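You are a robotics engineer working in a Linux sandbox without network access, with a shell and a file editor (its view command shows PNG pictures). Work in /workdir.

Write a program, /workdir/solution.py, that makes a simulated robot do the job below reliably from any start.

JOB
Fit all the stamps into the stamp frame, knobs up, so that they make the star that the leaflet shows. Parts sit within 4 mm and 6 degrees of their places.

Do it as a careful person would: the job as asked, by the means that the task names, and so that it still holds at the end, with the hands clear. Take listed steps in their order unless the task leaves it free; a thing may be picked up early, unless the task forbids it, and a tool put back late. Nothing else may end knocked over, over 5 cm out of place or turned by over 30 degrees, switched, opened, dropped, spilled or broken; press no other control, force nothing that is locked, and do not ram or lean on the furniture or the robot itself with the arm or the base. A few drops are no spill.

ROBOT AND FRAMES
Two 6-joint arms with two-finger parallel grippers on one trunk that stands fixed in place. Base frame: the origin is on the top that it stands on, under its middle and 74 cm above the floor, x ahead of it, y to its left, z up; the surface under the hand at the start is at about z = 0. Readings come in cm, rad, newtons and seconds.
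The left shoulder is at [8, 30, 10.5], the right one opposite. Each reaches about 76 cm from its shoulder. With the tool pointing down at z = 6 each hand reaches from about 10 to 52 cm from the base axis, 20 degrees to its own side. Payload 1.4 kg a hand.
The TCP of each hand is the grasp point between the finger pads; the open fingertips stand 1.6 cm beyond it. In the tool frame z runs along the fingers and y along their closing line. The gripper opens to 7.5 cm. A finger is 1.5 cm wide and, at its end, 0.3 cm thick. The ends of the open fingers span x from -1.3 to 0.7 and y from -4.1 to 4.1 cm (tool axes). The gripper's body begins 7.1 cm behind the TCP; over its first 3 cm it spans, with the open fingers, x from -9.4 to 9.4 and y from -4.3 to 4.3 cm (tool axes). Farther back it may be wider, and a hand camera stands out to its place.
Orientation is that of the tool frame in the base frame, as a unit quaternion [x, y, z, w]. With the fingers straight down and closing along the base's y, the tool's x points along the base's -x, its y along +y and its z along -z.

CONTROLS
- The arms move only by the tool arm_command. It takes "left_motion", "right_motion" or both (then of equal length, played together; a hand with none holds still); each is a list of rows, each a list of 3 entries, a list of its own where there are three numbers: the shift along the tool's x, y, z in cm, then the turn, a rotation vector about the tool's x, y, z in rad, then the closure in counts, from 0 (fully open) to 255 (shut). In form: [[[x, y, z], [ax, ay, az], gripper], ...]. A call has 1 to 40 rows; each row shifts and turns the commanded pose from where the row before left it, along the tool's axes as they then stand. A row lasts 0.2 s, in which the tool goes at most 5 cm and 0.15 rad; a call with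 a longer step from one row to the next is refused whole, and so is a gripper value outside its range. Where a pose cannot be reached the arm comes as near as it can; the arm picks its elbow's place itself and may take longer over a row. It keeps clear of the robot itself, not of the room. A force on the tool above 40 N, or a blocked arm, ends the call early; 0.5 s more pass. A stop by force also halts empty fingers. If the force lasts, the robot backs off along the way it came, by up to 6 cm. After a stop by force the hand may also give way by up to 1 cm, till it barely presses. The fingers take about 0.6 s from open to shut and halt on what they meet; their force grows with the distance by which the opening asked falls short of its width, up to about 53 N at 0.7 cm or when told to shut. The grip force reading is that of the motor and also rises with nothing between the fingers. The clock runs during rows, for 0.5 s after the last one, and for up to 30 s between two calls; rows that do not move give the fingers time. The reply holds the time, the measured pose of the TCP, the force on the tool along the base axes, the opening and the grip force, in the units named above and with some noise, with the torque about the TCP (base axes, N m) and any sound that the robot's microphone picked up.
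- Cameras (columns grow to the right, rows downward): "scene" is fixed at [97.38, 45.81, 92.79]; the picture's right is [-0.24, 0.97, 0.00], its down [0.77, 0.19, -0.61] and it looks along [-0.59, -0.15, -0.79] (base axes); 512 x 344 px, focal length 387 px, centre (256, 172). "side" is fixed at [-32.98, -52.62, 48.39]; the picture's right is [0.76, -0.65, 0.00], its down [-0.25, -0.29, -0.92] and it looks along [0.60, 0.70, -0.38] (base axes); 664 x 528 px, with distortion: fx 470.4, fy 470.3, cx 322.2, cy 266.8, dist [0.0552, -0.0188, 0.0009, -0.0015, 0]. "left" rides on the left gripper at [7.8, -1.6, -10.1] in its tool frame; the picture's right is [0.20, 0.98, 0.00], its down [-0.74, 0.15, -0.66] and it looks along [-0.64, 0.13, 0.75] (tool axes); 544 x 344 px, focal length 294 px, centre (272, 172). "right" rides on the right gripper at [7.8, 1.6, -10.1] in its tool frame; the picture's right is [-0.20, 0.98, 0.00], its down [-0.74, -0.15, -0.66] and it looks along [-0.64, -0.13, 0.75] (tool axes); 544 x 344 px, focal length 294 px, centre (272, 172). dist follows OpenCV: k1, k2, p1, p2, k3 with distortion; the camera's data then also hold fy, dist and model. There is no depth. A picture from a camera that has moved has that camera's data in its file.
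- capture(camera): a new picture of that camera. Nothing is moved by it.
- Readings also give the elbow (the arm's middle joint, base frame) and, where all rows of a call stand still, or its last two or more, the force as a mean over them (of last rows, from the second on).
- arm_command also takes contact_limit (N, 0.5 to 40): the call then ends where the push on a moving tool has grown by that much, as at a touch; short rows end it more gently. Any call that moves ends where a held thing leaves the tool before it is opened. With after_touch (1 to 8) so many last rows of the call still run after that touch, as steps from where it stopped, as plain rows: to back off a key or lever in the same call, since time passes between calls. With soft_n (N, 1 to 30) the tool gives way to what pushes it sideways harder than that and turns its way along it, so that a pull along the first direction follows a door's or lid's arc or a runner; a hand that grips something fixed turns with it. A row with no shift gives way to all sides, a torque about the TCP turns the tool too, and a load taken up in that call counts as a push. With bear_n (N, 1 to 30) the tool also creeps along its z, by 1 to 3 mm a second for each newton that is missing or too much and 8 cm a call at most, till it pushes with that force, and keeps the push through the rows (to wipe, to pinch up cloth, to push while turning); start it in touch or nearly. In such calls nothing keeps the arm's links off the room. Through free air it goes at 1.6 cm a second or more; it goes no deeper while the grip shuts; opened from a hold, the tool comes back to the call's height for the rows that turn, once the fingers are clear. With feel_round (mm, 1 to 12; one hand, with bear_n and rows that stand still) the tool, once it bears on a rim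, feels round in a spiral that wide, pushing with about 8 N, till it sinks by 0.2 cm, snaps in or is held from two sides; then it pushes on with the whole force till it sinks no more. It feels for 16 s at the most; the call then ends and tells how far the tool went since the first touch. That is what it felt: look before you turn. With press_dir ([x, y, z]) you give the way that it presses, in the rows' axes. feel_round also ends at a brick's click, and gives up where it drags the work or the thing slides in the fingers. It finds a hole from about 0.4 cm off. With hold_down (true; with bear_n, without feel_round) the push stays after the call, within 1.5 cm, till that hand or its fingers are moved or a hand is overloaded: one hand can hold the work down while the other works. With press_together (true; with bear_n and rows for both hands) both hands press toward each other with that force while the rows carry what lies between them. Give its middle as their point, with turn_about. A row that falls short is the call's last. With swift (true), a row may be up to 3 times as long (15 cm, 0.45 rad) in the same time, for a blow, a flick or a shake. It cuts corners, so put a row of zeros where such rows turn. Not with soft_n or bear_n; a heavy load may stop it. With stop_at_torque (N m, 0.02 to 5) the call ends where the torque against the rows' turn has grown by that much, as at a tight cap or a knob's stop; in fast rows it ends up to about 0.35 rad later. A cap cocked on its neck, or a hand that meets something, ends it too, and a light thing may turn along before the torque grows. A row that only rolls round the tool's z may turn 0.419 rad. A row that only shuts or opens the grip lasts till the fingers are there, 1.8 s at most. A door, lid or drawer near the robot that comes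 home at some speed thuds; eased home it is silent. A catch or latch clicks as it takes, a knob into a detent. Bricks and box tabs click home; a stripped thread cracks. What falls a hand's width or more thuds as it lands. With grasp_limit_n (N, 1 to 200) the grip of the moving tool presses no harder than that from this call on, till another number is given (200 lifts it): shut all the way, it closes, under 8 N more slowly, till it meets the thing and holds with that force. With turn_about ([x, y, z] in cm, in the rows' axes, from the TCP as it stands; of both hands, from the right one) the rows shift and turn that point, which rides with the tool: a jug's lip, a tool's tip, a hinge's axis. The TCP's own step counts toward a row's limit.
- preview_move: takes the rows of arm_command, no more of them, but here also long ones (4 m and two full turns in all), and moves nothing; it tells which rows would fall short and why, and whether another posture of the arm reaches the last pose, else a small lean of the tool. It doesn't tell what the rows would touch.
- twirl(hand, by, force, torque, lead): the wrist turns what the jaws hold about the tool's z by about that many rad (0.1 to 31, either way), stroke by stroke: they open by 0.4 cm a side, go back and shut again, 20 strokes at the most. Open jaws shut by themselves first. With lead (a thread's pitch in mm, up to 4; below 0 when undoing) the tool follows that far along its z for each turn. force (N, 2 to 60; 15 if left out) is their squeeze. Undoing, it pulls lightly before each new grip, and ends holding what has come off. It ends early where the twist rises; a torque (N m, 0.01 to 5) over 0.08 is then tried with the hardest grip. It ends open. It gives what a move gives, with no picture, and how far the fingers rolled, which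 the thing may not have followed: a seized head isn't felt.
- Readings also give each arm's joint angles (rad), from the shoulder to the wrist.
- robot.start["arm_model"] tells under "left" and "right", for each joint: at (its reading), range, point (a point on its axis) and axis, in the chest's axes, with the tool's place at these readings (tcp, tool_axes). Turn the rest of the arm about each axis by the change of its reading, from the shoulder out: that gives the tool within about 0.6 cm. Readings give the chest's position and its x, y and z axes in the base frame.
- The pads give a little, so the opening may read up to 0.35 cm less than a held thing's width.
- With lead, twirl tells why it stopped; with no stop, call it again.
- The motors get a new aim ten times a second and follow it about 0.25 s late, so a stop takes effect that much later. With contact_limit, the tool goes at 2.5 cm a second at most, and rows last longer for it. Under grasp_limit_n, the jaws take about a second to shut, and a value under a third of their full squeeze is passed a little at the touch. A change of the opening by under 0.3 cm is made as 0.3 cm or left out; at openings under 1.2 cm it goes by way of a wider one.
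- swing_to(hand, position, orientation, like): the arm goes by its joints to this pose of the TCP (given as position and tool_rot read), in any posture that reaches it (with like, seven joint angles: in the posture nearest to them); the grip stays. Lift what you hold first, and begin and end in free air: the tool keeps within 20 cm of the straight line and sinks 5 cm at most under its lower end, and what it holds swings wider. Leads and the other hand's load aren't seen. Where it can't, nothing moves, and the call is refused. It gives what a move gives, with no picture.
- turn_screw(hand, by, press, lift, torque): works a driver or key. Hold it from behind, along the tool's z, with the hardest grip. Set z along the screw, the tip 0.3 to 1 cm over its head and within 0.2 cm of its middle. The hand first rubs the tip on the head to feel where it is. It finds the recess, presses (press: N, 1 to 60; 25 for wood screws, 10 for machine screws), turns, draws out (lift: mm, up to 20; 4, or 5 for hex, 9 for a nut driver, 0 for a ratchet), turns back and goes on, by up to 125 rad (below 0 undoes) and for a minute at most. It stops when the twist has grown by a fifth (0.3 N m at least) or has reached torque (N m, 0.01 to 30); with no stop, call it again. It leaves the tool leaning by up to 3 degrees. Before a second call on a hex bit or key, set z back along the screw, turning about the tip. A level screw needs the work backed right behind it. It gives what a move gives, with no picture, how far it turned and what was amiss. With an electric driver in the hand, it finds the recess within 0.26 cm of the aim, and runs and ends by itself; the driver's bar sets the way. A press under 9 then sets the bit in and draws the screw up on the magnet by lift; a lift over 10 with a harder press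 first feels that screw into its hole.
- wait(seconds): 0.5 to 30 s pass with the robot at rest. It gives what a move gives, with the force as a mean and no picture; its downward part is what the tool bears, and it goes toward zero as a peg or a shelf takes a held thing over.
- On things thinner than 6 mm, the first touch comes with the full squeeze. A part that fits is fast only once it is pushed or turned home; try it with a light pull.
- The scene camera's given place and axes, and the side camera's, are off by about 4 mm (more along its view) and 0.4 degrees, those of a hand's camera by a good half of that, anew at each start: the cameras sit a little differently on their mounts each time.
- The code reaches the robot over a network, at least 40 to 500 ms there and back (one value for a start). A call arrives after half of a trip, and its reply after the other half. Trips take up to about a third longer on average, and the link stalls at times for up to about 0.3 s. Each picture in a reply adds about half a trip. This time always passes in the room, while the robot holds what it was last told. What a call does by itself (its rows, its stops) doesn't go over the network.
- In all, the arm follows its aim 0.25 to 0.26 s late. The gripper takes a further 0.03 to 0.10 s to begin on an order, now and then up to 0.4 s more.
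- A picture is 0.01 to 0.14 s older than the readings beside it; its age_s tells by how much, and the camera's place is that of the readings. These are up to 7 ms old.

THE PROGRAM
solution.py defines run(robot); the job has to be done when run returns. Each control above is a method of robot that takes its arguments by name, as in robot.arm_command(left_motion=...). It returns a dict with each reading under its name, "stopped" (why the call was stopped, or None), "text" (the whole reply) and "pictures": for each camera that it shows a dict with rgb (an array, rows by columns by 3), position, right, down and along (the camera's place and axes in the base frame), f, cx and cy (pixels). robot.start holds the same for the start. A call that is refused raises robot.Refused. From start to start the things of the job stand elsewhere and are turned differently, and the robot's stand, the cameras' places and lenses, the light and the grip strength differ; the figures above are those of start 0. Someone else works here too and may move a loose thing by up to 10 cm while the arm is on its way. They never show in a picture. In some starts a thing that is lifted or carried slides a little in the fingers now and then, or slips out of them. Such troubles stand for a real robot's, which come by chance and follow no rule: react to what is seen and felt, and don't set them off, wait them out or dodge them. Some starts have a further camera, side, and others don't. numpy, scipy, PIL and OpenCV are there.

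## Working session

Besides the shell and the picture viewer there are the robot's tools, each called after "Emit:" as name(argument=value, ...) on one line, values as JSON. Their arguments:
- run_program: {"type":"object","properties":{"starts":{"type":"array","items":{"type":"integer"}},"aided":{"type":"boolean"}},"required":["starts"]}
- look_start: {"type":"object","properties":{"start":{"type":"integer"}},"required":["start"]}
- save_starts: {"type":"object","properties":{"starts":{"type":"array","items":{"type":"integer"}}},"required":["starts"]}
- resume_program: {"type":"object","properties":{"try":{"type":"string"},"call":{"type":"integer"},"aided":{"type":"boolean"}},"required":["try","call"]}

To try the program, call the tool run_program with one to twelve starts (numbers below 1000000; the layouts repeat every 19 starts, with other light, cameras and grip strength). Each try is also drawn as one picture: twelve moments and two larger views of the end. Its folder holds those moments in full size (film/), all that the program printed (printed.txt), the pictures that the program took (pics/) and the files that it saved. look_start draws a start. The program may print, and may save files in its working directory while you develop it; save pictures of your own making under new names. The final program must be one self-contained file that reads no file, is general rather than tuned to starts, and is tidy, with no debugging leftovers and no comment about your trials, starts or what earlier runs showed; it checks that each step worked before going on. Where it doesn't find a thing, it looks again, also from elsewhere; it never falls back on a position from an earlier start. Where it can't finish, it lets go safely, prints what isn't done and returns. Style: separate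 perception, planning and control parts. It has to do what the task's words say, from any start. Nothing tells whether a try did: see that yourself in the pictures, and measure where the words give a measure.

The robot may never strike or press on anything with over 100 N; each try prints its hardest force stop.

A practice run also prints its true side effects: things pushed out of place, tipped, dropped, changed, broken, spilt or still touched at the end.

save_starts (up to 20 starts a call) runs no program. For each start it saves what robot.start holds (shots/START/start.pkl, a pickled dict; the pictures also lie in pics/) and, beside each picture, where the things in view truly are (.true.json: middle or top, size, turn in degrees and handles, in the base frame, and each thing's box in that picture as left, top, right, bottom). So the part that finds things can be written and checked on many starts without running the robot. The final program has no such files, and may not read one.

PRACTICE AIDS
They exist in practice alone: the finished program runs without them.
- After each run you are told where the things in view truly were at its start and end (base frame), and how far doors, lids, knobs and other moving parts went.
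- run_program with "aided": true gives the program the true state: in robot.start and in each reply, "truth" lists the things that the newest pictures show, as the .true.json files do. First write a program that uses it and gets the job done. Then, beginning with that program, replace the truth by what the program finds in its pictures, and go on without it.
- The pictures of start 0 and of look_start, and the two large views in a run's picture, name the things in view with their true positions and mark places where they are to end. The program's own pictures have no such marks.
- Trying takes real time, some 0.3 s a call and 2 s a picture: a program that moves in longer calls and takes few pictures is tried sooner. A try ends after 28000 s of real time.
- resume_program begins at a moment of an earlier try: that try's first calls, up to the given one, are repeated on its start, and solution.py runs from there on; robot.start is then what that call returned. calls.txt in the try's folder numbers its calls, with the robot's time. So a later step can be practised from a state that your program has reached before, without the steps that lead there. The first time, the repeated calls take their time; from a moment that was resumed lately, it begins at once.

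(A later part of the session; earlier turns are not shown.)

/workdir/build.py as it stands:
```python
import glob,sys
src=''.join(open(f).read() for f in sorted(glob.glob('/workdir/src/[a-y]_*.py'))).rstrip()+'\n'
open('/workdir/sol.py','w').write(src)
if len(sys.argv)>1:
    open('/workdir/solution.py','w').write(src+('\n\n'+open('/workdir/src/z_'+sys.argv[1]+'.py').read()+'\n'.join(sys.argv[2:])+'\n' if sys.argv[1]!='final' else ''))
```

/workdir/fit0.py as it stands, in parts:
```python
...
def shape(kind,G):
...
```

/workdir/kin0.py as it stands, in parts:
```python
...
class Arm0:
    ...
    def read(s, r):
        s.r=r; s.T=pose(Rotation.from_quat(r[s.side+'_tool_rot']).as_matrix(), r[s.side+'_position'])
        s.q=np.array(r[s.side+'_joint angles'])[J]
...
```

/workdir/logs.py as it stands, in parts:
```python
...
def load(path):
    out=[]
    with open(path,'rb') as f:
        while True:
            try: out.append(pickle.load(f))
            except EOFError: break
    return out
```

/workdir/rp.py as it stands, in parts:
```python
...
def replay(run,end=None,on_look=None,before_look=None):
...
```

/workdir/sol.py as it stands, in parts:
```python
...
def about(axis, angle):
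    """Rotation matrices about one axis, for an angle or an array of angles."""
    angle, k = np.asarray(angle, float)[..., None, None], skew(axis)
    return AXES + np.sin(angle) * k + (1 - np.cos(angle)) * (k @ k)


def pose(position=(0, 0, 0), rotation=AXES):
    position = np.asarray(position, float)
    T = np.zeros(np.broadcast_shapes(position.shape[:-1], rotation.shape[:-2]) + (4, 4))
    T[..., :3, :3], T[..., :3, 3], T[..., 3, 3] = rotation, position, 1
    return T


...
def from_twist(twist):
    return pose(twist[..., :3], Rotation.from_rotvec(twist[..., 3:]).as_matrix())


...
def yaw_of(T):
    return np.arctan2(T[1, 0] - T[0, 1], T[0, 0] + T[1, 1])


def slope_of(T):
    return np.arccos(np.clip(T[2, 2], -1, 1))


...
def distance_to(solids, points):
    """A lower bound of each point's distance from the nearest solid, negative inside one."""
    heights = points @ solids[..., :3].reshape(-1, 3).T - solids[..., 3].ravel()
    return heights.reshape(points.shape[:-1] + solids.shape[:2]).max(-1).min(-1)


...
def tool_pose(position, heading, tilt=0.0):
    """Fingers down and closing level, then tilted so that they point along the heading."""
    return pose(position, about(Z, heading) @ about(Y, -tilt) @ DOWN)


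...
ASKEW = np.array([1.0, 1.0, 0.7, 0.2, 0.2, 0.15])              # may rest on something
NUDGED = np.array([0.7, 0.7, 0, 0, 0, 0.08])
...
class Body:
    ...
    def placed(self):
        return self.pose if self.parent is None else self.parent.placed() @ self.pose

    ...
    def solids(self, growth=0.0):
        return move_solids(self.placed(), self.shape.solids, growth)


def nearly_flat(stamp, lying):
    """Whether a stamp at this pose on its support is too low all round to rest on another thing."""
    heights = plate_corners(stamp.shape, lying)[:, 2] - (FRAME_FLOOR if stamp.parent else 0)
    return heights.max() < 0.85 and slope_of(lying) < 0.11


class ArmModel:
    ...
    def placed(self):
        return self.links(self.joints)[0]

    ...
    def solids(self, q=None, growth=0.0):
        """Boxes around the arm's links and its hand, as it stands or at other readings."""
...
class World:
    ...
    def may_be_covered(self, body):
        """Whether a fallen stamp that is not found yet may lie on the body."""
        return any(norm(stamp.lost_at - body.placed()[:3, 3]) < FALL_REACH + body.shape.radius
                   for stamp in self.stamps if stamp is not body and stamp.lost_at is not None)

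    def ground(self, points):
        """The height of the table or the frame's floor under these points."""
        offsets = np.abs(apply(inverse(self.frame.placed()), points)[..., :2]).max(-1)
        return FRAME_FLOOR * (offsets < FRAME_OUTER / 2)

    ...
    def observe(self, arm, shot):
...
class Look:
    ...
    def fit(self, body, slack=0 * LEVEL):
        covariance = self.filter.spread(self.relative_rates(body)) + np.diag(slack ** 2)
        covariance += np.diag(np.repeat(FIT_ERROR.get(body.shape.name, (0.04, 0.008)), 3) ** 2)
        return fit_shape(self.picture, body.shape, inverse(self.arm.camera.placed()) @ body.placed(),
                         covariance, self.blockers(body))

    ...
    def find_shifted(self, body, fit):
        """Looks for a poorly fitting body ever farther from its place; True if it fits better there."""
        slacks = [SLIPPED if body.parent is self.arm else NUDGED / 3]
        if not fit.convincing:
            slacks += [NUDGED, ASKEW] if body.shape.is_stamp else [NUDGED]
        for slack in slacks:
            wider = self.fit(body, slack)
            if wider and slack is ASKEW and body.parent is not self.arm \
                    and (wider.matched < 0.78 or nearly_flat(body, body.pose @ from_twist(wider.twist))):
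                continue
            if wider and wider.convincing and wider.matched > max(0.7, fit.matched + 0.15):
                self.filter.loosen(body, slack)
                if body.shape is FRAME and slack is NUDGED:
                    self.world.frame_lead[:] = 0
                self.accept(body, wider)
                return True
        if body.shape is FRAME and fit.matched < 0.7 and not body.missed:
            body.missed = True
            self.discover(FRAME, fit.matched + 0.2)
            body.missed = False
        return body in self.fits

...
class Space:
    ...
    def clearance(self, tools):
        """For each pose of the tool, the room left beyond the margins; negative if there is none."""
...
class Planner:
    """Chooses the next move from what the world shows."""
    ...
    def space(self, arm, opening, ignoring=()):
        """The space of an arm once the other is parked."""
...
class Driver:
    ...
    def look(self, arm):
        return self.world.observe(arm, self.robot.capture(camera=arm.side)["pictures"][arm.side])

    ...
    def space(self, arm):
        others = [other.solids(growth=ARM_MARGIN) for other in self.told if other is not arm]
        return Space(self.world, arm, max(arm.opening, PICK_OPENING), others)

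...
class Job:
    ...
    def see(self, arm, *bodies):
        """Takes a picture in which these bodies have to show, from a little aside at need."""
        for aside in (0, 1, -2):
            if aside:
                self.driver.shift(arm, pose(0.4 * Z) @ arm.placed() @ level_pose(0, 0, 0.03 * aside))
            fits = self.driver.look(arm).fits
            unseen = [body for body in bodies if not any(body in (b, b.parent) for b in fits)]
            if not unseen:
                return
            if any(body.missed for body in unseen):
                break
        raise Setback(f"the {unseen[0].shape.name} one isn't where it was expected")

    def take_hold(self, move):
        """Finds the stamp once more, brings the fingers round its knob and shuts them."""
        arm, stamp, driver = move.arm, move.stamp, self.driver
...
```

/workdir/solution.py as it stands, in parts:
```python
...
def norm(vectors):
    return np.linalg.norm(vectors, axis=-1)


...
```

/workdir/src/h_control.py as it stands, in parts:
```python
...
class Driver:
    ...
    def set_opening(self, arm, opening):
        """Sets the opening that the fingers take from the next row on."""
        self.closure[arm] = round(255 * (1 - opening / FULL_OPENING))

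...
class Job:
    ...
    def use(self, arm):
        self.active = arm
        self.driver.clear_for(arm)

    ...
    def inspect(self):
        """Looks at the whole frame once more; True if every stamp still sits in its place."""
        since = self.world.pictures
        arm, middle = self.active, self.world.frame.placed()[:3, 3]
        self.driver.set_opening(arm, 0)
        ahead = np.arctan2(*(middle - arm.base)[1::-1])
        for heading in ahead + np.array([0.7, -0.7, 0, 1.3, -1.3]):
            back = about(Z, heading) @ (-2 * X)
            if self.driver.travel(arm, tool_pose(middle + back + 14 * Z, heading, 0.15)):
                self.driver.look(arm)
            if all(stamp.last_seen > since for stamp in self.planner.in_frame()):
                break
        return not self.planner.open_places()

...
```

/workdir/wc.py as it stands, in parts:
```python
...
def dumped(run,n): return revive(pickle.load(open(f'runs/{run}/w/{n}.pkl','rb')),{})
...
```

```bash
cd /workdir; export OMP_NUM_THREADS=1; cat wc.py | head -40; ls runs/016_start42/w | sort -n | tail -3; cat > t43.py <<'E'
import sys,glob; from wc import *
import sol; from sol import *
run='016_start42'; n=max(int(f.split('/')[-1][:-4]) for f in glob.glob(f'runs/{run}/w/*.pkl'))
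w=dumped(run,n); arm=w.arms['right']; middle=w.frame.placed()[:3,3]; print(middle,arm.base)
sp=Planner(w).space(arm,0)
ahead=np.arctan2(*(middle-arm.base)[1::-1])
for fwd in (-2,2,6):
  for h in (14,):
    print(fwd,h,[round(float(sp.clearance(tool_pose(middle+about(Z,hd)@(fwd*X)+h*Z,hd,0.15)[None])[0]),1) for hd in ahead+np.array([0.7,-0.7,0,1.3,-1.3])])
E
timeout 300 python t43.py
```

```text
# cached world states of a run
import pickle,os; from rp import *
SH={'frame':FRAME,'leaflet':LEAFLET,**STAMPS}
class P(pickle.Pickler):
    def persistent_id(s,o): return next((k for k,v in SH.items() if v is o),None) if isinstance(o,Shape) else None
class U(pickle.Unpickler):
    def persistent_load(s,k): return SH[k]
import sol
def revive(o,memo):
    if id(o) in memo: return memo[id(o)]
    if isinstance(o,tuple) and o[:1]==('shape',): return SH.get(o[1]) or fingers_shape(3.5)
    if isinstance(o,dict) and '__cls' in o:
        r=memo[id(o)]=object.__new__(getattr(sol,o['__cls'])); r.__dict__.update({k:revive(v,memo) for k,v in o.items() if k!='__cls'}); return r
    if isinstance(o,list): return [revive(v,memo) for v in o]
    if isinstance(o,dict): return {k:revive(v,memo) for k,v in o.items()}
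    return o
def dumped(run,n): return revive(pickle.load(open(f'runs/{run}/w/{n}.pkl','rb')),{})
def world_at(run,*ends):
    if len(ends)==1 and os.path.exists(f'runs/{run}/w/{ends[0]}.pkl'): return dumped(run,ends[0])
    os.makedirs('cache',exist_ok=True); f=lambda e:f'cache/{run}_{e}.pkl'
    todo=[e for e in ends if not os.path.exists(f(e))]
    if todo:
        def on(i,w,look,r):
            if i in todo:
                with open(f(i),'wb') as h: P(h).dump(w)
        replay(run,max(todo)+1,on)
    ws=[U(open(f(e),'rb')).load() for e in ends]
    return ws[0] if len(ws)==1 else ws
if __name__=='__main__': world_at(sys.argv[1],*map(int,sys.argv[2:]))
542.pkl
570.pkl
626.pkl
[ 26.96 -19.13   0.01] [  6. -30.   0.]
-2 14 [6.8, 9.5, 4.9, 9.5, 8.8]
2 14 [8.0, 9.5, 7.2, 9.5, 9.5]
6 14 [6.5, 6.4, 9.2, 6.5, 9.5]
```

```bash
cd /workdir; ls runs/017_start61/pics | tail -8; cat runs/017_start61/printed.txt; wc -l runs/017_start61/calls.txt; ls runs/017_start61/pics | grep -c png; grep -c capture runs/017_start61/calls.txt; ls runs/017_start61/pics | sort -n | tail -8; ls runs/017_start61/film; for s in 52 53 55 56 57 58 59 60 65 68 73; do echo $s $(tail -8 runs/017_start$s/calls.txt | awk '{printf "%s%s ", $2, substr($4,1,1)}'); done
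```

```text
728_left.json
728_left.png
733_left.json
733_left.png
738_left.json
738_left.png
741_left.json
741_left.png
All stamps sit in their places.
689 runs/017_start61/calls.txt
226
222
728_left.json
728_left.png
733_left.json
733_left.png
738_left.json
738_left.png
741_left.json
741_left.png
00_0s.png
01_44s.png
02_69s.png
03_105s.png
04_149s.png
05_215s.png
06_269s.png
07_373s.png
08_522s.png
09_681s.png
10_756s.png
11_870s.png
52 983.3c 987.1a 987.5c 990.5a 990.9c 994.9a 995.2c 999.2a
53 804.7a 806.4a 806.5c 809.6a 809.8c 813.2a 813.4c 817.3a
55 832.1a 833.8a 834.0c 836.2a 836.4c 839.9a 840.1c 844.6a
56 873.7a 875.4a 875.5c 878.2a 878.4c 882.0a 882.2c 886.1a
57 652.2a 653.8a 653.9c 655.6a 655.7c 659.0a 659.1c 663.4a
58 808.6c 812.1a 812.2c 814.7a 814.8c 818.0a 818.1c 821.3a
59 1391.5a 1393.5a 1394.0c 1396.6a 1397.0c 1401.0a 1401.5c 1405.5a
60 778.5a 780.2a 780.3c 782.4a 782.5c 785.9a 786.1c 791.2a
65 775.5a 777.1a 777.2c 779.4a 779.4c 782.8a 782.9c 786.5a
68 1000.3c 1004.0a 1004.3c 1007.2a 1007.6c 1011.2a 1011.5c 1017.6a
73 810.8a 812.6a 813.0c 815.6a 815.9c 819.7a 820.0c 824.3a
```

```bash
cd /workdir; export OMP_NUM_THREADS=1; cp solution.py solution_final_017.py; python - <<'E'
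p='src/h_control.py'; s=open(p).read()
old='''        since = self.world.pictures
        arm, middle = self.active, self.world.frame.placed()[:3, 3]
        self.driver.set_opening(arm, 0)
'''
new='''        since, middle = self.world.pictures, self.world.frame.placed()[:3, 3]
        arm = min(self.world.arms.values(), key=lambda arm: norm(middle - arm.base))
        self.use(arm)
        self.driver.set_opening(arm, 0)
'''
assert old in s; open(p,'w').write(s.replace(old,new))
E
python build.py dev MOST_SETBACKS=20; cat tr.sh; timeout 500 python mock.py 4 17
```

```text
#!/bin/bash
# brief trace: tr.sh RUN [from] [to]
awk -v a=${2:-0} -v b=${3:-99999} '{n=substr($1,2)+0} /^\[/ && n>=a && n<=b' runs/$1/trace.txt | grep -v "  look\|  steer\|  grip\|  enter\|\] [a-z]*#" | sed 's/ cost [0-9.-]*//; s/ [0-9]*\] /] /' | cut -c1-150
All stamps sit in their places.
4 t 515 calls 287 pics 178 cpu 8 search13 l35 r42 l10 l10
All stamps sit in their places.
17 t 550 calls 316 pics 199 cpu 10 search16 l52 l58 r10 l35 r10 l42 l35
```

Emit:
run_program(starts=[61,58,59,52])

```text
start 61: the program ran to its end; ended at 927 s after 714 calls; force stops 0; side effects: none; picture: runs/018_start61/film.png
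truly, at the start (base frame, cm): stamp frame middle [26.9, -18.3, 1.3], turned -98.0 degrees; small square stamp middle [14.9, -39.4, 2.0], turned 5.0 degrees; small square stamp middle [29.0, 2.0, 2.0], turned 159.0 degrees; small square stamp middle [56.1, -61.9, 2.0], turned 54.0 degrees; small square stamp middle [61.6, 19.0, 2.0], turned 105.0 degrees; large triangle stamp middle [4.1, -45.3, 2.0], turned 89.0 degrees; large triangle stamp middle [42.0, 9.0, 2.0], turned -131.0 degrees; large triangle stamp middle [46.3, -27.2, 2.0], turned 70.0 degrees; large triangle stamp middle [15.4, 18.6, 2.0], turned -145.0 degrees; small triangle stamp middle [34.8, -52.6, 2.0], turned 88.0 degrees; small triangle stamp middle [28.3, 32.3, 2.0], turned 80.0 degrees; small triangle stamp middle [25.7, -46.3, 2.0], turned 177.0 degrees; small triangle stamp middle [34.6, 19.8, 2.0], turned -73.0 degrees; small triangle stamp middle [34.3, -36.9, 2.0], turned 119.0 degrees; small triangle stamp middle [44.2, -56.8, 2.0], turned -106.0 degrees; small triangle stamp middle [45.6, -4.7, 2.0], turned -23.0 degrees
truly, at the end (base frame, cm): stamp frame middle [26.9, -18.3, 1.3], turned -98.0 degrees; small square stamp middle [33.3, -27.1, 3.6], turned 82.0 degrees; small square stamp middle [20.4, -9.6, 3.6], turned 172.0 degrees; small square stamp middle [35.6, -11.8, 3.6], turned 82.0 degrees; small square stamp middle [18.1, -24.8, 3.6], turned -8.0 degrees; large triangle stamp middle [19.2, -17.2, 3.6], turned -98.0 degrees; large triangle stamp middle [28.0, -10.7, 3.6], turned 172.0 degrees; large triangle stamp middle [34.5, -19.3, 3.6], turned 81.0 degrees; large triangle stamp middle [25.8, -26.0, 3.6], turned -8.0 degrees; small triangle stamp middle [19.6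, -14.6, 3.6], turned 171.0 degrees; small triangle stamp middle [30.7, -11.1, 3.6], turned 81.0 degrees; small triangle stamp middle [23.2, -25.6, 3.6], turned -100.0 degrees; small triangle stamp middle [34.1, -22.1, 3.6], turned -7.0 degrees; small triangle stamp middle [28.4, -26.4, 3.6], turned 172.0 degrees; small triangle stamp middle [18.8, -19.9, 3.6], turned 82.0 degrees; small triangle stamp middle [25.3, -10.3, 3.6], turned -9.0 degrees
Setback: the stamp lies differently than planned
All stamps sit in their places.

start 58: the program ran to its end; ended at 788 s after 681 calls; force stops 0; side effects: none; picture: runs/018_start58/film.png
truly, at the start (base frame, cm): stamp frame middle [32.0, 30.3, 1.3], turned -83.0 degrees; small square stamp middle [14.1, 12.2, 2.0], turned -97.0 degrees; small square stamp middle [40.3, 84.4, 2.0], turned -49.0 degrees; small square stamp middle [9.9, -5.0, 2.0], turned 56.0 degrees; small square stamp middle [9.0, 51.1, 2.0], turned 138.0 degrees; large triangle stamp middle [32.4, -15.3, 2.0], turned 170.0 degrees; large triangle stamp middle [39.6, 51.2, 2.0], turned -94.0 degrees; large triangle stamp middle [46.8, 9.4, 2.0], turned 77.0 degrees; large triangle stamp middle [31.4, 67.7, 2.0], turned -1.0 degrees; small triangle stamp middle [33.2, 12.5, 2.0], turned 64.0 degrees; small triangle stamp middle [17.5, 77.8, 2.0], turned -176.0 degrees; small triangle stamp middle [37.5, -4.6, 2.0], turned -45.0 degrees; small triangle stamp middle [65.4, 63.3, 2.0], turned -26.0 degrees; small triangle stamp middle [56.9, 0.4, 2.0], turned -95.0 degrees; small triangle stamp middle [38.2, -23.6, 2.0], turned -118.0 degrees; small triangle stamp middle [17.9, 64.2, 2.0], turned 79.0 degrees
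truly, at the end (base frame, cm): stamp frame middle [32.0, 30.2, 1.3], turned -83.0 degrees; small square stamp middle [25.4, 21.7, 3.6], turned -83.0 degrees; small square stamp middle [38.7, 38.8, 3.6], turned -83.0 degrees; small square stamp middle [40.5, 23.6, 3.6], turned -83.0 degrees; small square stamp middle [23.5, 36.9, 3.6], turned 97.0 degrees; large triangle stamp middle [31.1, 37.8, 3.6], turned -173.0 degrees; large triangle stamp middle [24.4, 29.3, 3.6], turned -84.0 degrees; large triangle stamp middle [39.6, 31.4, 3.6], turned 97.0 degrees; large triangle stamp middle [32.9, 22.6, 3.6], turned 7.0 degrees; small triangle stamp middle [33.7, 38.3, 3.6], turned 97.0 degrees; small triangle stamp middle [24.0, 32.0, 3.6], turned -174.0 degrees; small triangle stamp middle [39.9, 28.9, 3.6], turned 7.0 degrees; small triangle stamp middle [30.4, 22.3, 3.6], turned -83.0 degrees; small triangle stamp middle [35.6, 22.9, 3.6], turned -173.0 degrees; small triangle stamp middle [24.6, 26.6, 3.6], turned 97.0 degrees; small triangle stamp middle [28.5, 37.6, 3.6], turned 7.0 degrees
All stamps sit in their places.

start 59: the program ran to its end; ended at 1257 s after 752 calls; force stops 0; side effects: none; picture: runs/018_start59/film.png
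truly, at the start (base frame, cm): stamp frame middle [35.0, -27.4, 1.3], turned -85.0 degrees; small square stamp middle [28.0, -60.7, 2.0], turned 176.0 degrees; small square stamp middle [45.7, 23.1, 2.0], turned 115.0 degrees; small square stamp middle [16.7, -58.2, 2.0], turned -166.0 degrees; small square stamp middle [36.9, 13.9, 2.0], turned 117.0 degrees; large triangle stamp middle [17.3, -69.7, 2.0], turned -98.0 degrees; large triangle stamp middle [44.7, 2.6, 2.0], turned -41.0 degrees; large triangle stamp middle [46.9, -51.2, 2.0], turned 77.0 degrees; large triangle stamp middle [22.6, 10.6, 2.0], turned 124.0 degrees; small triangle stamp middle [43.3, -69.7, 2.0], turned 144.0 degrees; small triangle stamp middle [45.9, 14.0, 2.0], turned 124.0 degrees; small triangle stamp middle [59.0, -58.5, 2.0], turned -65.0 degrees; small triangle stamp middle [64.3, 18.2, 2.0], turned 67.0 degrees; small triangle stamp middle [14.4, -45.2, 2.0], turned 85.0 degrees; small triangle stamp middle [31.3, -51.4, 2.0], turned -118.0 degrees; small triangle stamp middle [55.2, 8.0, 2.0], turned -5.0 degrees
truly, at the end (base frame, cm): stamp frame middle [35.0, -27.4, 1.3], turned -85.0 degrees; small square stamp middle [28.0, -35.8, 3.6], turned -175.0 degrees; small square stamp middle [41.9, -19.1, 3.6], turned 5.0 degrees; small square stamp middle [26.7, -20.5, 3.6], turned -85.0 degrees; small square stamp middle [43.3, -34.4, 3.6], turned 95.0 degrees; large triangle stamp middle [35.6, -35.1, 3.6], turned 5.0 degrees; large triangle stamp middle [27.3, -28.1, 3.6], turned -85.0 degrees; large triangle stamp middle [42.6, -26.8, 3.6], turned 95.0 degrees; large triangle stamp middle [34.4, -19.7, 3.6], turned -175.0 degrees; small triangle stamp middle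 [27.1, -25.6, 3.6], turned -175.0 degrees; small triangle stamp middle [42.9, -29.4, 3.6], turned 6.0 degrees; small triangle stamp middle [37.0, -19.5, 3.6], turned 95.0 degrees; small triangle stamp middle [33.0, -35.4, 3.6], turned -85.0 degrees; small triangle stamp middle [27.5, -30.8, 3.6], turned 95.0 degrees; small triangle stamp middle [42.4, -24.1, 3.6], turned -86.0 degrees; small triangle stamp middle [38.3, -34.9, 3.6], turned -175.0 degrees
Setback: the stamp lies differently than planned
All stamps sit in their places.

start 52: the program ran to its end; ended at 1006 s after 687 calls; force stops 0; side effects: none; picture: runs/018_start52/film.png
truly, at the start (base frame, cm): stamp frame middle [32.1, 20.3, 1.3], turned -96.0 degrees; small square stamp middle [25.7, -0.3, 2.0], turned -179.0 degrees; small square stamp middle [54.7, 47.9, 2.0], turned 73.0 degrees; small square stamp middle [48.7, -18.2, 2.0], turned 58.0 degrees; small square stamp middle [36.2, 59.8, 2.0], turned 165.0 degrees; large triangle stamp middle [13.5, 0.3, 2.0], turned -16.0 degrees; large triangle stamp middle [45.5, 46.9, 2.0], turned 95.0 degrees; large triangle stamp middle [44.1, -1.1, 2.0], turned 94.0 degrees; large triangle stamp middle [19.6, 65.5, 2.0], turned 58.0 degrees; small triangle stamp middle [7.5, -9.2, 2.0], turned 58.0 degrees; small triangle stamp middle [44.3, 56.6, 2.0], turned 14.0 degrees; small triangle stamp middle [36.3, -25.3, 2.0], turned -38.0 degrees; small triangle stamp middle [53.6, 55.5, 2.0], turned -180.0 degrees; small triangle stamp middle [17.4, -23.1, 2.0], turned 2.0 degrees; small triangle stamp middle [34.5, -5.6, 2.0], turned -159.0 degrees; small triangle stamp middle [40.1, 72.0, 2.0], turned 65.0 degrees
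truly, at the end (base frame, cm): stamp frame middle [32.1, 20.3, 1.3], turned -96.0 degrees; small square stamp middle [25.4, 28.7, 3.6], turned -96.0 degrees; small square stamp middle [40.6, 27.2, 3.6], turned 84.0 degrees; small square stamp middle [23.7, 13.6, 3.6], turned 84.0 degrees; small square stamp middle [38.9, 11.8, 3.6], turned 84.0 degrees; large triangle stamp middle [31.4, 12.7, 3.6], turned -6.0 degrees; large triangle stamp middle [39.8, 19.5, 3.6], turned 84.0 degrees; large triangle stamp middle [33.0, 28.0, 3.6], turned 174.0 degrees; large triangle stamp middle [24.4, 21.1, 3.6], turned -96.0 degrees; small triangle stamp middle [35.5, 27.7, 3.6], turned 82.0 degrees; small triangle stamp middle [39.5, 17.0, 3.6], turned -6.0 degrees; small triangle stamp middle [28.8, 12.9, 3.6], turned -96.0 degrees; small triangle stamp middle [24.7, 23.7, 3.6], turned 175.0 degrees; small triangle stamp middle [24.1, 18.5, 3.6], turned 84.0 degrees; small triangle stamp middle [40.1, 22.1, 3.6], turned -95.0 degrees; small triangle stamp middle [30.5, 28.3, 3.6], turned -6.0 degrees
Setback: the stamp lies differently than planned
Setback: the teal one isn't where it was expected
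Setback: the teal one isn't where it was expected
Setback: the teal one isn't where it was expected
Setback: no stamp can be fetched
All stamps sit in their places.
```

```bash
cd /workdir; for s in 61 59 52; do echo == $s; ./tr.sh 018_start$s | grep -B2 -A3 "SETBACK\|LACKING\|FAILED" | head -50; done; echo; ./tr.sh 018_start58 | grep -i "teal\|red" | grep "PUT\|PLACED\|ADJ\|FAIL"; tail -30 runs/018_start61/trace.txt | head -12 | cut -c1-170
```

```text
== 61
[87 128s] PLACED blue off [0.06 0.12] -0.1 of 2
[87 128s] PICK left blue#144(61.3,18.3,-0.00,104/0.0) tilt 35 -> [24.    1.58]
[92 139s] SETBACK the stamp lies differently than planned
[95 142s] PICK right blue#180(55.6,-62.5,0.00,54/0.1) tilt 35 -> [ 20.   -56.42]
[106 160s] RELAY right blue#180(55.4,-62.2,7.87,54/0.4) tilt 35 -> [ 20.   -56.43]
[116 174s] PICK right blue#180(19.9,-56.4,0.00,20/0.0) tilt 10 -> [ 7.62 -7.62]
== 59
[156 322s] PICK right blue#138(15.9,0.1,0.00,-20/0.0) tilt 10 -> [ 7.62 -7.62]
[161 336s] FOUND blue#138(24.1,4.8,-0.00,68/0.0) 1 0.94 0.5 [24.07  4.78  2.  ]
[161 336s] SETBACK the stamp lies differently than planned
[164 342s] FOUND blue#138(24.1,4.8,-0.00,69/0.0) 2 0.93 0.5 [24.09  4.8   2.  ]
[164 342s] PICK right blue#138(24.1,4.8,-0.00,69/0.0) tilt 10 -> [ 7.62 -7.62]
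[173 356s] PUT right blue#138(24.1,4.6,6.96,69/0.8) tilt 10 -> [ 7.62 -7.62]
== 52
[25 50s] PICK left blue#126(26.4,-0.2,0.00,1/0.0) tilt 10 -> [-7.62 -7.62]
[29 56s] SETBACK the stamp lies differently than planned
[34 62s] PICK left blue#72(36.6,59.9,0.00,-15/0.0) tilt 10 -> [ 7.62 -7.62]
[42 76s] PUT left blue#72(36.5,59.9,7.25,-15/0.2) tilt 10 -> [ 7.62 -7.62]
[61 100s] PLACED blue off [-0.03  0.03] -0.7 of 1
--
[125 198s] PLACED blue off [ 0.11 -0.08] 0.2 of 3
[125 198s] PICK right teal#120(61.1,-6.0,0.72,42/16.4) tilt 52 -> [24.    2.38]
[132 212s] SETBACK the teal one isn't where it was expected
[132 212s] PICK right teal#120(61.1,-6.0,0.71,42/16.4) tilt 52 -> [30.    2.42]
[138 219s] SETBACK the teal one isn't where it was expected
[138 219s] PICK right teal#120(61.1,-6.0,0.71,42/16.4) tilt 52 -> [12.    8.46]
[144 225s] SETBACK the teal one isn't where it was expected
[144 225s] PICK left blue#102(55.0,48.0,-0.01,73/0.0) tilt 28 -> [26.   56.48]
[154 244s] PUT left blue#102(55.1,48.1,7.81,73/0.1) tilt 28 -> [7.62 7.62]
[167 262s] PLACED blue off [-0.04 -0.02] 0.0 of 4
--
[563 821s] PUT left teal#90(40.8,70.8,7.69,-159/0.1) tilt 28 -> [-3.39  6.77]
[583 847s] PLACED teal off [ 0.14 -0.07] 0.0 of 15
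[583 847s] SETBACK no stamp can be fetched
[583 847s] PICK right teal#120(61.3,-5.4,-0.01,38/0.0) tilt 42 -> [14.   -3.78]
[592 867s] RELAY right teal#120(61.1,-5.7,8.21,39/0.4) tilt 42 -> [14.   -3.77]
[605 886s] PICK left teal#120(13.9,-3.7,0.00,60/0.0) tilt 0 -> [ 3.39 -6.77]

[328 372s] PUT left red#126(32.5,11.3,7.25,-161/0.2) tilt 10 -> [3.39 6.77]
[348 390s] PLACED red off [-0.02 -0.03] -0.2 of 9
[357 401s] PUT left red#132(35.4,-4.6,6.87,90/1.0) tilt 20 -> [ 6.77 -3.39]
[382 424s] PLACED red off [-0.07  0.05] -0.0 of 10
[390 435s] PUT left red#150(17.1,78.3,8.15,-40/0.3) tilt 20 -> [-6.77  3.39]
[403 450s] PLACED red off [-0.04 -0.04] -0.2 of 11
[430 487s] PUT left red#96(30.0,11.1,7.13,60/0.4) tilt 10 -> [-3.39 -6.77]
[444 500s] PLACED red off [0.08 0.07] -0.0 of 12
[453 512s] PUT left teal#168(17.4,62.6,7.21,-146/0.8) tilt 10 -> [-3.39  6.77]
[473 531s] PLACED teal off [-0.01 -0.01] -1.0 of 13
[503 577s] PUT left teal#90(25.8,4.8,7.04,25/0.3) tilt 10 -> [6.77 3.39]
[520 593s] PLACED teal off [-0.04 -0.  ] 0.9 of 14
[549 646s] PUT left teal#108(17.8,1.1,7.17,-139/0.4) tilt 10 -> [-6.77 -3.39]
[562 659s] PLACED teal off [-0.02 -0.02] 0.3 of 15
[588 692s] PUT left teal#114(31.8,11.1,7.20,39/0.6) tilt 10 -> [ 3.39 -6.77]
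[615 717s] PLACED teal off [0.01 0.1 ] 0.1 of 16
[696 890s 1038]   look l [ 26.45 -18.95   5.37] fr100 yeH98 te98 re95 wh99 re90 bl93 wh97 te99 re91 bl93 |  yellow#162(26.5,-18.9,1.82,81/0.1) [-0.22  0.    0.46]
[696 890s 1038]   enter 0.14
[701 895s 1044]   look l [ 26.47 -18.95   5.32] fr100 yeH98 te98 re93 wh97 re94 bl97 wh98 te99 te99 bl96 |  yellow#162(26.5,-18.9,1.76,82/0.1) [-0.22  0.    0.46]
[701 895s 1044]   steer 0.058 tol 0.07
[702 897s 1046]   grip 2.6 2.59
[704 898s 1048]   look l [ 26.43 -19.16  12.31] fr99 ye100 re88 te91 re95 wh93 re84 wh93 bl92 te86 te98 re85 wh93 bl95 bl84 |   
[704 898s 1048] PLACED yellow off [-0.04 -0.02] 0.1 of 17
[707 910s 1055]   look r [ 25.96 -20.66  14.17] fr100 ye94 te84 wh89 bl85 wh94 bl92 wh95 bl88 le78 re63 te75 re75 re79 |   
[709 914s 1058]   look r [ 24.23 -18.57  13.88] fr100 ye98 re87 wh93 bl91 wh88 bl95 wh92 bl80 le83 te73 te69 re75 re63 te74 |   
[711 917s 1060]   look r [ 24.66 -19.9   14.02] fr100 ye98 wh90 re81 bl88 te85 wh91 bl95 wh97 re85 bl89 le94 re72 te71 |   
[713 920s 1063]   look r [ 26.92 -20.88  13.8 ] fr98 ye94 te81 bl88 bl85 wh90 wh94 le97 te76 re63 re70 te56 re65 |   
[714 927s 1067] frame#120(26.5,-18.9,0.00,81/0.0)
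```

```bash
cd /workdir; grep -n "teal#120" runs/018_start52/trace.txt | head -5 | cut -c1-200; cat tv.sh; ./tv.sh 018_start52 100 146 | grep -v "steer\|grip\|enter" | cut -c1-170 | head -50
```

```text
75:[125 198s 197] PICK right teal#120(61.1,-6.0,0.72,42/16.4) tilt 52 cost 5.3 -> [24.    2.38]
80:[132 212s 208] PICK right teal#120(61.1,-6.0,0.71,42/16.4) tilt 52 cost 6.87 -> [30.    2.42]
85:[138 219s 215] PICK right teal#120(61.1,-6.0,0.71,42/16.4) tilt 52 cost 8.43 -> [12.    8.46]
148:[248 371s 375]   look l [36.06 19.31 11.02] fr85 whH88 bl91 bl86 wh82 re91 le91 | MISSED teal#120(59.8,-5.0,-0.11,33/14.5) white#156(35.7,19.2,7.23,84/7.3) [ 0.13 -0.02  0.75]
149:[254 378s 383]   look l [40.61 19.52  7.21] fr95 whH97 bl87 bl81 le86 | MISSED teal#120(59.8,-5.0,-0.11,33/14.5) white#156(40.7,19.5,3.41,84/0.4) [ 0.13 -0.02  0.75]
#!/bin/bash
awk -v a=${2:-0} -v b=${3:-99999} '{n=substr($1,2)+0} /^\[/ && n>=a && n<=b' runs/$1/trace.txt | sed 's/ [0-9]*s [0-9]*\] */] /' | cut -c1-210
[100] look l [19.88  6.91 11.21] bl96 wh92 fr80 te92 re89 wh97 te81 |   
[102] look l [19.86  4.28  7.  ] bl93 wh89 re88 te93 te85 |   
[106] look l [19.95  4.09 10.79] blH89 wh88 re86 te90 |  blue#126(19.9,4.0,7.07,2/0.3) [-0.04 -0.01  0.69]
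[106] PUT left blue#126(19.9,4.0,7.07,2/0.3) tilt 10 cost 0.13 -> [-7.62  7.62]
[108] look l [23.5  28.9  11.38] fr80 blH93 bl88 ye98 bl83 wh81 re87 bl82 wh89 re89 le100 |  blue#126(23.4,28.9,7.66,83/3.5) [-0.03 -0.01  0.69]
[113] look l [25.75 28.63  7.09] fr85 blH94 bl88 ye83 bl81 wh81 re81 bl79 wh94 re87 le100 |  blue#126(25.9,28.6,3.37,85/0.2) [-0.02 -0.01  0.68]
[115] look l [25.96 28.53  7.33] fr85 blH93 bl86 ye86 bl79 wh77 re80 bl81 wh90 re87 le94 |  blue#126(26.1,28.5,3.61,84/0.4) [-0.02 -0.    0.68]
[117] look l [25.97 28.51  5.87] fr83 blH91 bl94 ye85 bl74 wh72 re75 bl75 wh91 re83 le95 te83 |  blue#126(26.1,28.5,2.16,84/0.0) [-0.02  0.    0.67]
[120] look l [25.61 28.79  5.5 ] fr89 bl94 ye87 bl76 wh75 re77 bl69 wh90 re81 blH77 |  blue#126(25.7,28.8,1.80,84/0.0) [-0.02  0.    0.67]
[122] look l [25.63 28.9   5.49] fr91 blH85 bl96 ye85 bl74 wh74 re77 bl70 wh95 re76 |  blue#126(25.8,28.9,1.79,84/0.2) [-0.02 -0.    0.67]
[125] look l [23.14 29.41 11.16] bl92 bl87 ye97 bl81 wh84 re81 bl76 wh89 re87 le100 fr78 |   
[125] PLACED blue off [ 0.11 -0.08] 0.2 of 3
[125] PICK right teal#120(61.1,-6.0,0.72,42/16.4) tilt 52 cost 5.3 -> [24.    2.38]
[128] look r [ 53.15 -10.68  11.01] fi92 le93 |   
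[130] look r [ 53.08 -10.75  11.25] fi92 le91 |   
[132] look r [ 53.04 -10.67  11.6 ] le89 |   
[132] SETBACK the teal one isn't where it was expected
[132] PICK right teal#120(61.1,-6.0,0.71,42/16.4) tilt 52 cost 6.87 -> [30.    2.42]
[134] look r [ 55.68 -14.62  11.23] le87 |   
[136] look r [ 55.8  -14.61  11.82] le88 |   
[138] look r [ 55.82 -14.65  12.51] le83 |   
[138] SETBACK the teal one isn't where it was expected
[138] PICK right teal#120(61.1,-6.0,0.71,42/16.4) tilt 52 cost 8.43 -> [12.    8.46]
[140] look r [ 53.84 -11.84  11.24] le83 |   
[142] look r [ 53.85 -11.87  11.77] le85 |   
[144] look r [ 53.85 -11.93  11.96] le88 |   
[144] SETBACK the teal one isn't where it was expected
[144] PICK left blue#102(55.0,48.0,-0.01,73/0.0) tilt 28 cost 2.01 -> [26.   56.48]
```

```bash
cd /workdir; python - <<'E'
import cv2,numpy as np
ims=[cv2.imread(f'runs/018_start52/ov/{n:04d}.jpg') for n in (128,134,140,144)]
cv2.imwrite('v/a.png',np.vstack([np.hstack(ims[:2]),np.hstack(ims[2:])]))
E
grep -n "look r" runs/018_start52/trace.txt | cut -c1-150 | head -12; grep -n "teal#120" runs/018_start52/trace.txt | cut -c1-30,60-200 | sed -n '4,6p;$p'; grep -c "teal#120" runs/018_start52/trace.txt
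```

```text
2:[0 0s 3]   look r [ 39.89 -29.5   12.31] fi*93 bl*84 |   
40:[64 111s 106]   look r [ 45.26 -20.87  11.25] fi95 bl90 wh84 le86 |   
41:[66 114s 108]   look r [ 49.17 -18.59   7.11] fi94 bl91 wh93 le93 |   
43:[72 122s 114]   look r [ 48.85 -18.22  10.6 ] blH87 te89 wh96 le89 |  blue#96(49.2,-18.1,6.86,58/0.4) [-0.2  -0.05  0.79]
45:[74 126s 119]   look r [21.36  9.17 11.56] fr88 blH87 bl84 wh90 ye84 le93 |  blue#96(21.4,9.1,7.80,84/7.5) [-0.18 -0.05  0.79]
46:[77 130s 124]   look r [24.11 13.64  7.1 ] blH87 bl84 ye79 wh87 le83 fr70 |  blue#96(24.4,13.9,3.36,84/0.4) [-0.17 -0.04  0.79]
48:[79 132s 127]   look r [24.06 13.47  6.  ] blH86 ye75 wh85 le83 fr78 bl79 |  blue#96(24.3,13.8,2.25,84/0.3) [-0.16 -0.04  0.79]
50:[84 138s 133]   look r [23.87 13.15  5.47] fr84 blH81 ye79 wh82 le92 bl79 |  blue#96(24.1,13.4,1.73,84/0.1) [-0.16 -0.04  0.78]
51:[89 143s 138]   look r [23.92 13.27  5.62] fr82 bl83 ye76 wh79 le86 blH77 |  blue#96(24.2,13.6,1.88,84/0.1) [-0.16 -0.03  0.78]
52:[94 148s 144]   look r [23.86 13.22  5.55] fr86 blH83 bl82 ye77 wh87 le93 |  blue#96(24.1,13.5,1.82,84/0.2) [-0.15 -0.03  0.78]
55:[97 153s 148]   look r [21.07  9.04 11.13] fi93 fr92 bl90 bl83 wh90 ye73 bl76 le90 |   
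76:[128 208s 204]   look r [ 53.15 -10.68  11.01] fi92 le93 |   
148:[248 371s 375]   look l [3bl91 bl86 wh82 re91 le91 | MISSED teal#120(59.8,-5.0,-0.11,33/14.5) white#156(35.7,19.2,7.23,84/7.3) [ 0.13 -0.02  0.75]
149:[254 378s 383]   look l [4bl87 bl81 le86 | MISSED teal#120(59.8,-5.0,-0.11,33/14.5) white#156(40.7,19.5,3.41,84/0.4) [ 0.13 -0.02  0.75]
150:[259 384s 389]   look l [4bl88 bl81 le87 | MISSED teal#120(59.8,-5.0,-0.11,33/14.5) white#156(40.8,19.5,3.46,84/0.2) [ 0.14 -0.02  0.74]
393:[687 1006s 1104] teal#120(
27
```

View /workdir/v/a.png

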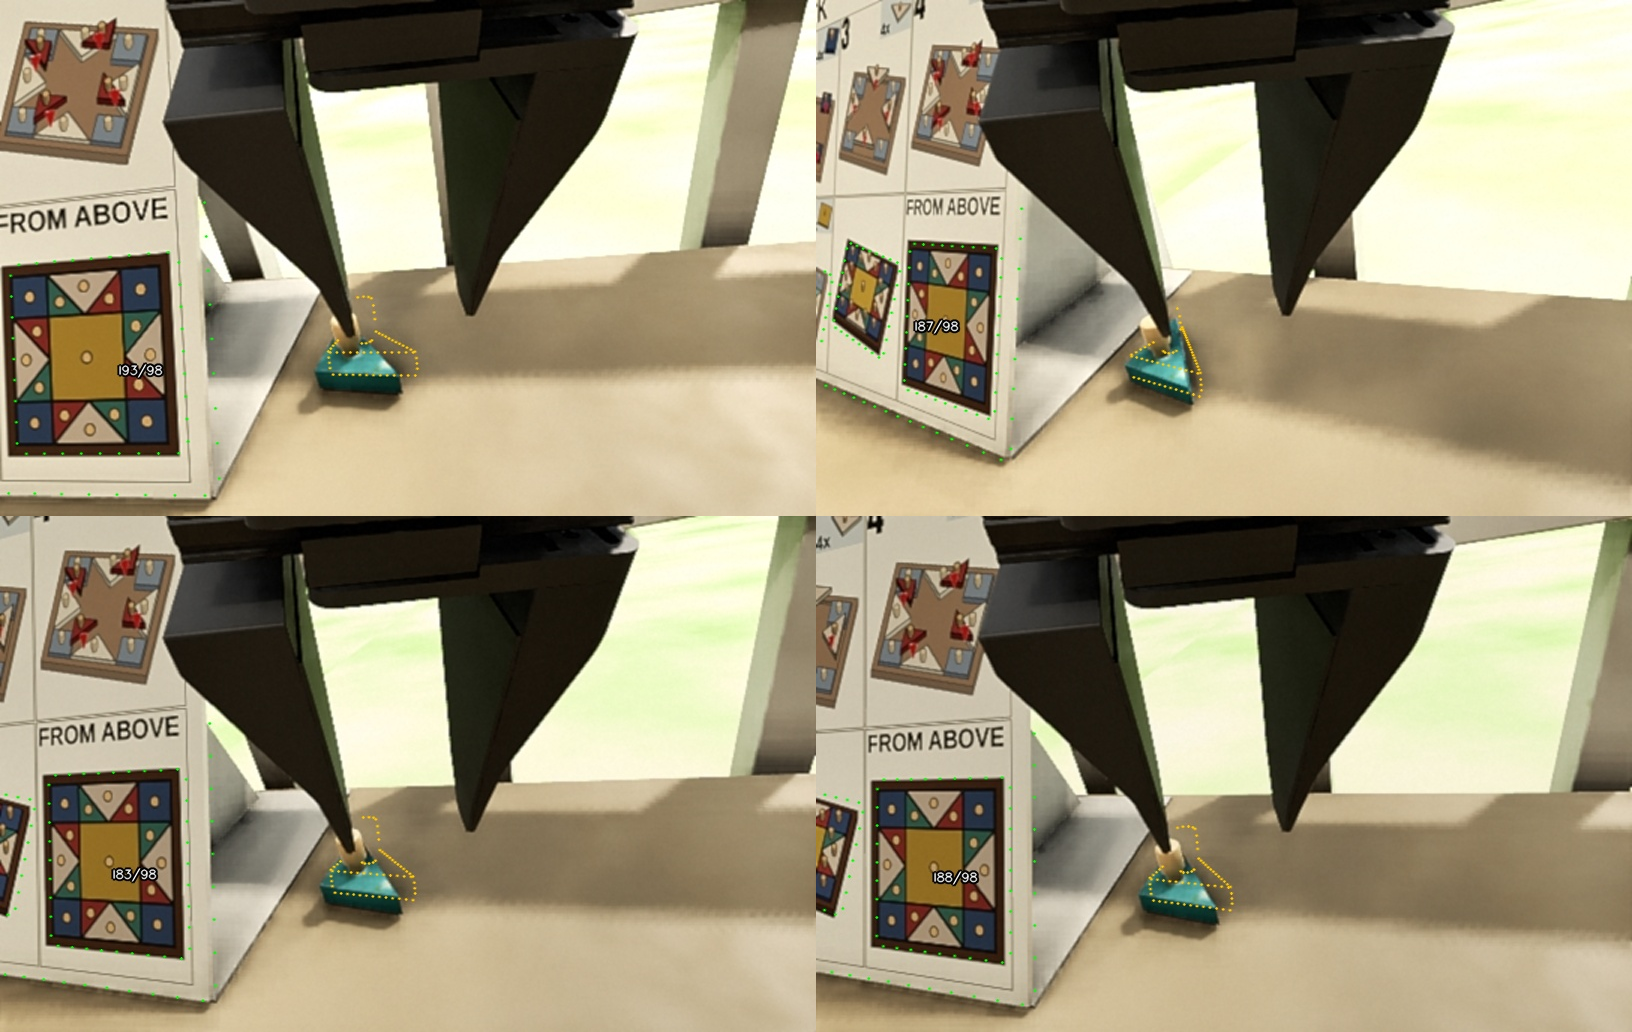

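```bash
cd /workdir; export OMP_NUM_THREADS=1; cat rp.py | head -50; ls runs/018_start52/w | sort -n | head -12 | tr '\n' ' '; python - <<'E'
import cv2,numpy as np
ims=[cv2.imread(f'runs/018_start52/ov/{n:04d}.jpg') for n in (66,72)]
cv2.imwrite('v/a.png',np.hstack(ims))
E
```

```text
# replays a run's log through a fresh World, grips included
import sys,time; from viz import *; from logs import load
np.set_printoptions(precision=2,suppress=True,linewidth=200)
def replay(run,end=None,on_look=None,before_look=None):
    L=load(f'runs/{run}/log.pkl'); S=L[0][2]; w=World(S); closure={s:0 for s in w.arms}
    def obs(i,side,r):
        if before_look: before_look(i,w,side,r)
        look=w.observe(w.arms[side],r['pictures'][side])
        if on_look: on_look(i,w,look,r)
    for side in w.arms: obs(0,side,S)
    for i,(n,kw,r,dt,note) in enumerate(L[1:end],1):
        if n=='arm_command':
            for side,arm in w.arms.items():
                rows=kw.get(side+'_motion')
                if rows and rows[0][2]<255 and w.held_by(arm): w.put_down(w.held_by(arm))
                arm.opening=r[side+'_grip_width']; arm.moved_to(read_pose(r,side))
                if rows and rows[-1][2]==255 and not w.held_by(arm) and .7<arm.opening<1.9 and w.stamps:
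                    s=min(w.stamps,key=lambda s:norm(s.placed()[:3,3]+3*Z-arm.placed()[:3,3]))
                    if norm(s.placed()[:3,3]+3*Z-arm.placed()[:3,3])<2: w.take_up(s,arm)
                if w.held_by(arm) and arm.opening<.7: w.lose(w.held_by(arm))
        if n=='capture' and kw['camera'] in w.arms: obs(i,kw['camera'],r)
    return w
25.pkl 29.pkl 34.pkl 61.pkl 97.pkl 125.pkl 132.pkl 138.pkl 144.pkl 167.pkl 203.pkl 238.pkl 
```

View /workdir/v/a.png

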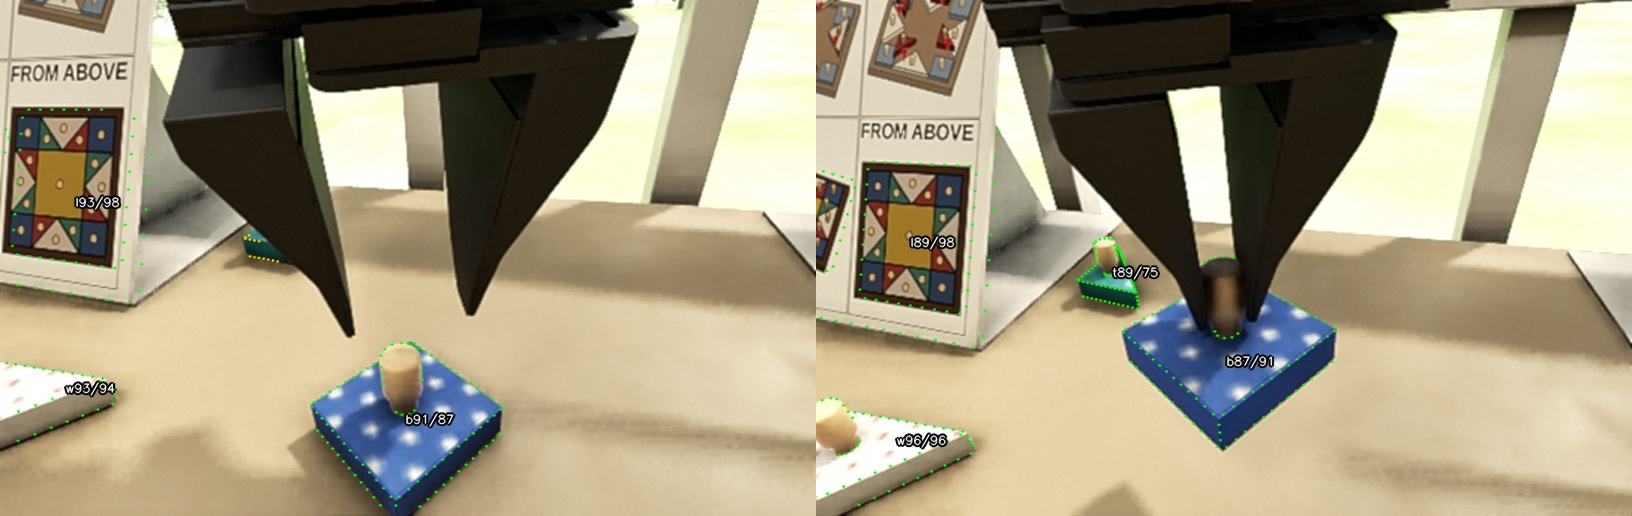

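```bash
cd /workdir; export OMP_NUM_THREADS=1; cp sol.py sol_prev.py; python - <<'E'
def sub(p,old,new):
    s=open(p).read(); assert s.count(old)==1,(p,old); open(p,'w').write(s.replace(old,new))
p='src/e_world.py'
sub(p,'''            slacks += [NUDGED, ASKEW] if body.shape.is_stamp else [NUDGED]
        for slack in slacks:
            wider = self.fit(body, slack)
            if wider and slack is ASKEW and body.parent is not self.arm \\
                    and (wider.matched < 0.78 or nearly_flat(body, body.pose @ from_twist(wider.twist))):
                continue
''','''            slacks += [NUDGED, ASKEW] if body.shape.is_stamp and self.world.may_lean(body) else [NUDGED]
        for slack in slacks:
            wider = self.fit(body, slack)
            if wider and slack is ASKEW and body.parent is not self.arm:
                stays_flat = all(nearly_flat(body, body.pose @ T) for T in (pose(), from_twist(wider.twist)))
                if stays_flat or wider.matched < 0.78:
                    continue
''')
sub(p,'''    def ground(self, points):
''','''    def may_lean(self, stamp):
        """Whether a stamp is off level already, or near something that it could rest on."""
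        room = distance_to(self.solids(but=stamp), stamp.placed()[:3, 3] + Z) - stamp.shape.radius
        return room < 1 or not nearly_flat(stamp, stamp.pose)

    def ground(self, points):
''')
p='src/h_control.py'
sub(p,'''            if any(body.missed for body in unseen):
                break
        raise''','''            if any(body.missed for body in unseen):
                break
        for body in unseen:
            if body.shape.is_stamp and body.parent is None and not self.world.may_be_covered(body):
                body.missed = True
        raise''')
E
python build.py; cat > t44.py <<'E'
import sys; from wc import *
def where(b):
    P=b.placed(); return f'{b.shape.name}({P[0,3]:.1f},{P[1,3]:.1f},{P[2,3]:.2f},{np.degrees(yaw_of(P)):.0f}/{np.degrees(slope_of(P)):.1f}) missed={b.missed}'
def on(i,w,look,r):
    if i>=64:
        for s in w.stamps:
            if s.shape.name=='teal' and norm(s.placed()[:2,3]-[61,-5.5])<4 and (s in look.fits or i in (72,128)): print(i,where(s),s in look.fits and round(look.fits[s].matched,2))
replay('018_start52',136,on)
print('from the wrong state'); w=dumped('018_start52',125); L=load('runs/018_start52/log.pkl')
w.arms['right'].opening=L[128][2]['right_grip_width']; look=w.observe(w.arms['right'],L[128][2]['pictures']['right']); on(128,w,look,None)
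E
timeout 550 python t44.py
```

```text
72 teal(61.2,-5.3,0.01,39/0.0) missed=False 0.89
128 teal(61.2,-5.3,0.00,39/0.0) missed=False 0.92
130 teal(61.2,-5.3,0.00,39/0.0) missed=False 0.94
132 teal(61.2,-5.3,0.00,39/0.0) missed=False 0.84
134 teal(61.2,-5.3,0.00,39/0.0) missed=False 0.85
from the wrong stateTraceback (most recent call last):
  File "/workdir/t44.py", line 10, in <module>
    w.arms['right'].opening=L[128][2]['right_grip_width']; look=w.observe(w.arms['right'],L[128][2]['pictures']['right']); on(128,w,look,None)
                            ~~~~~~~~~^^^^^^^^^^^^^^^^^^^^
KeyError: 'right_grip_width'
```

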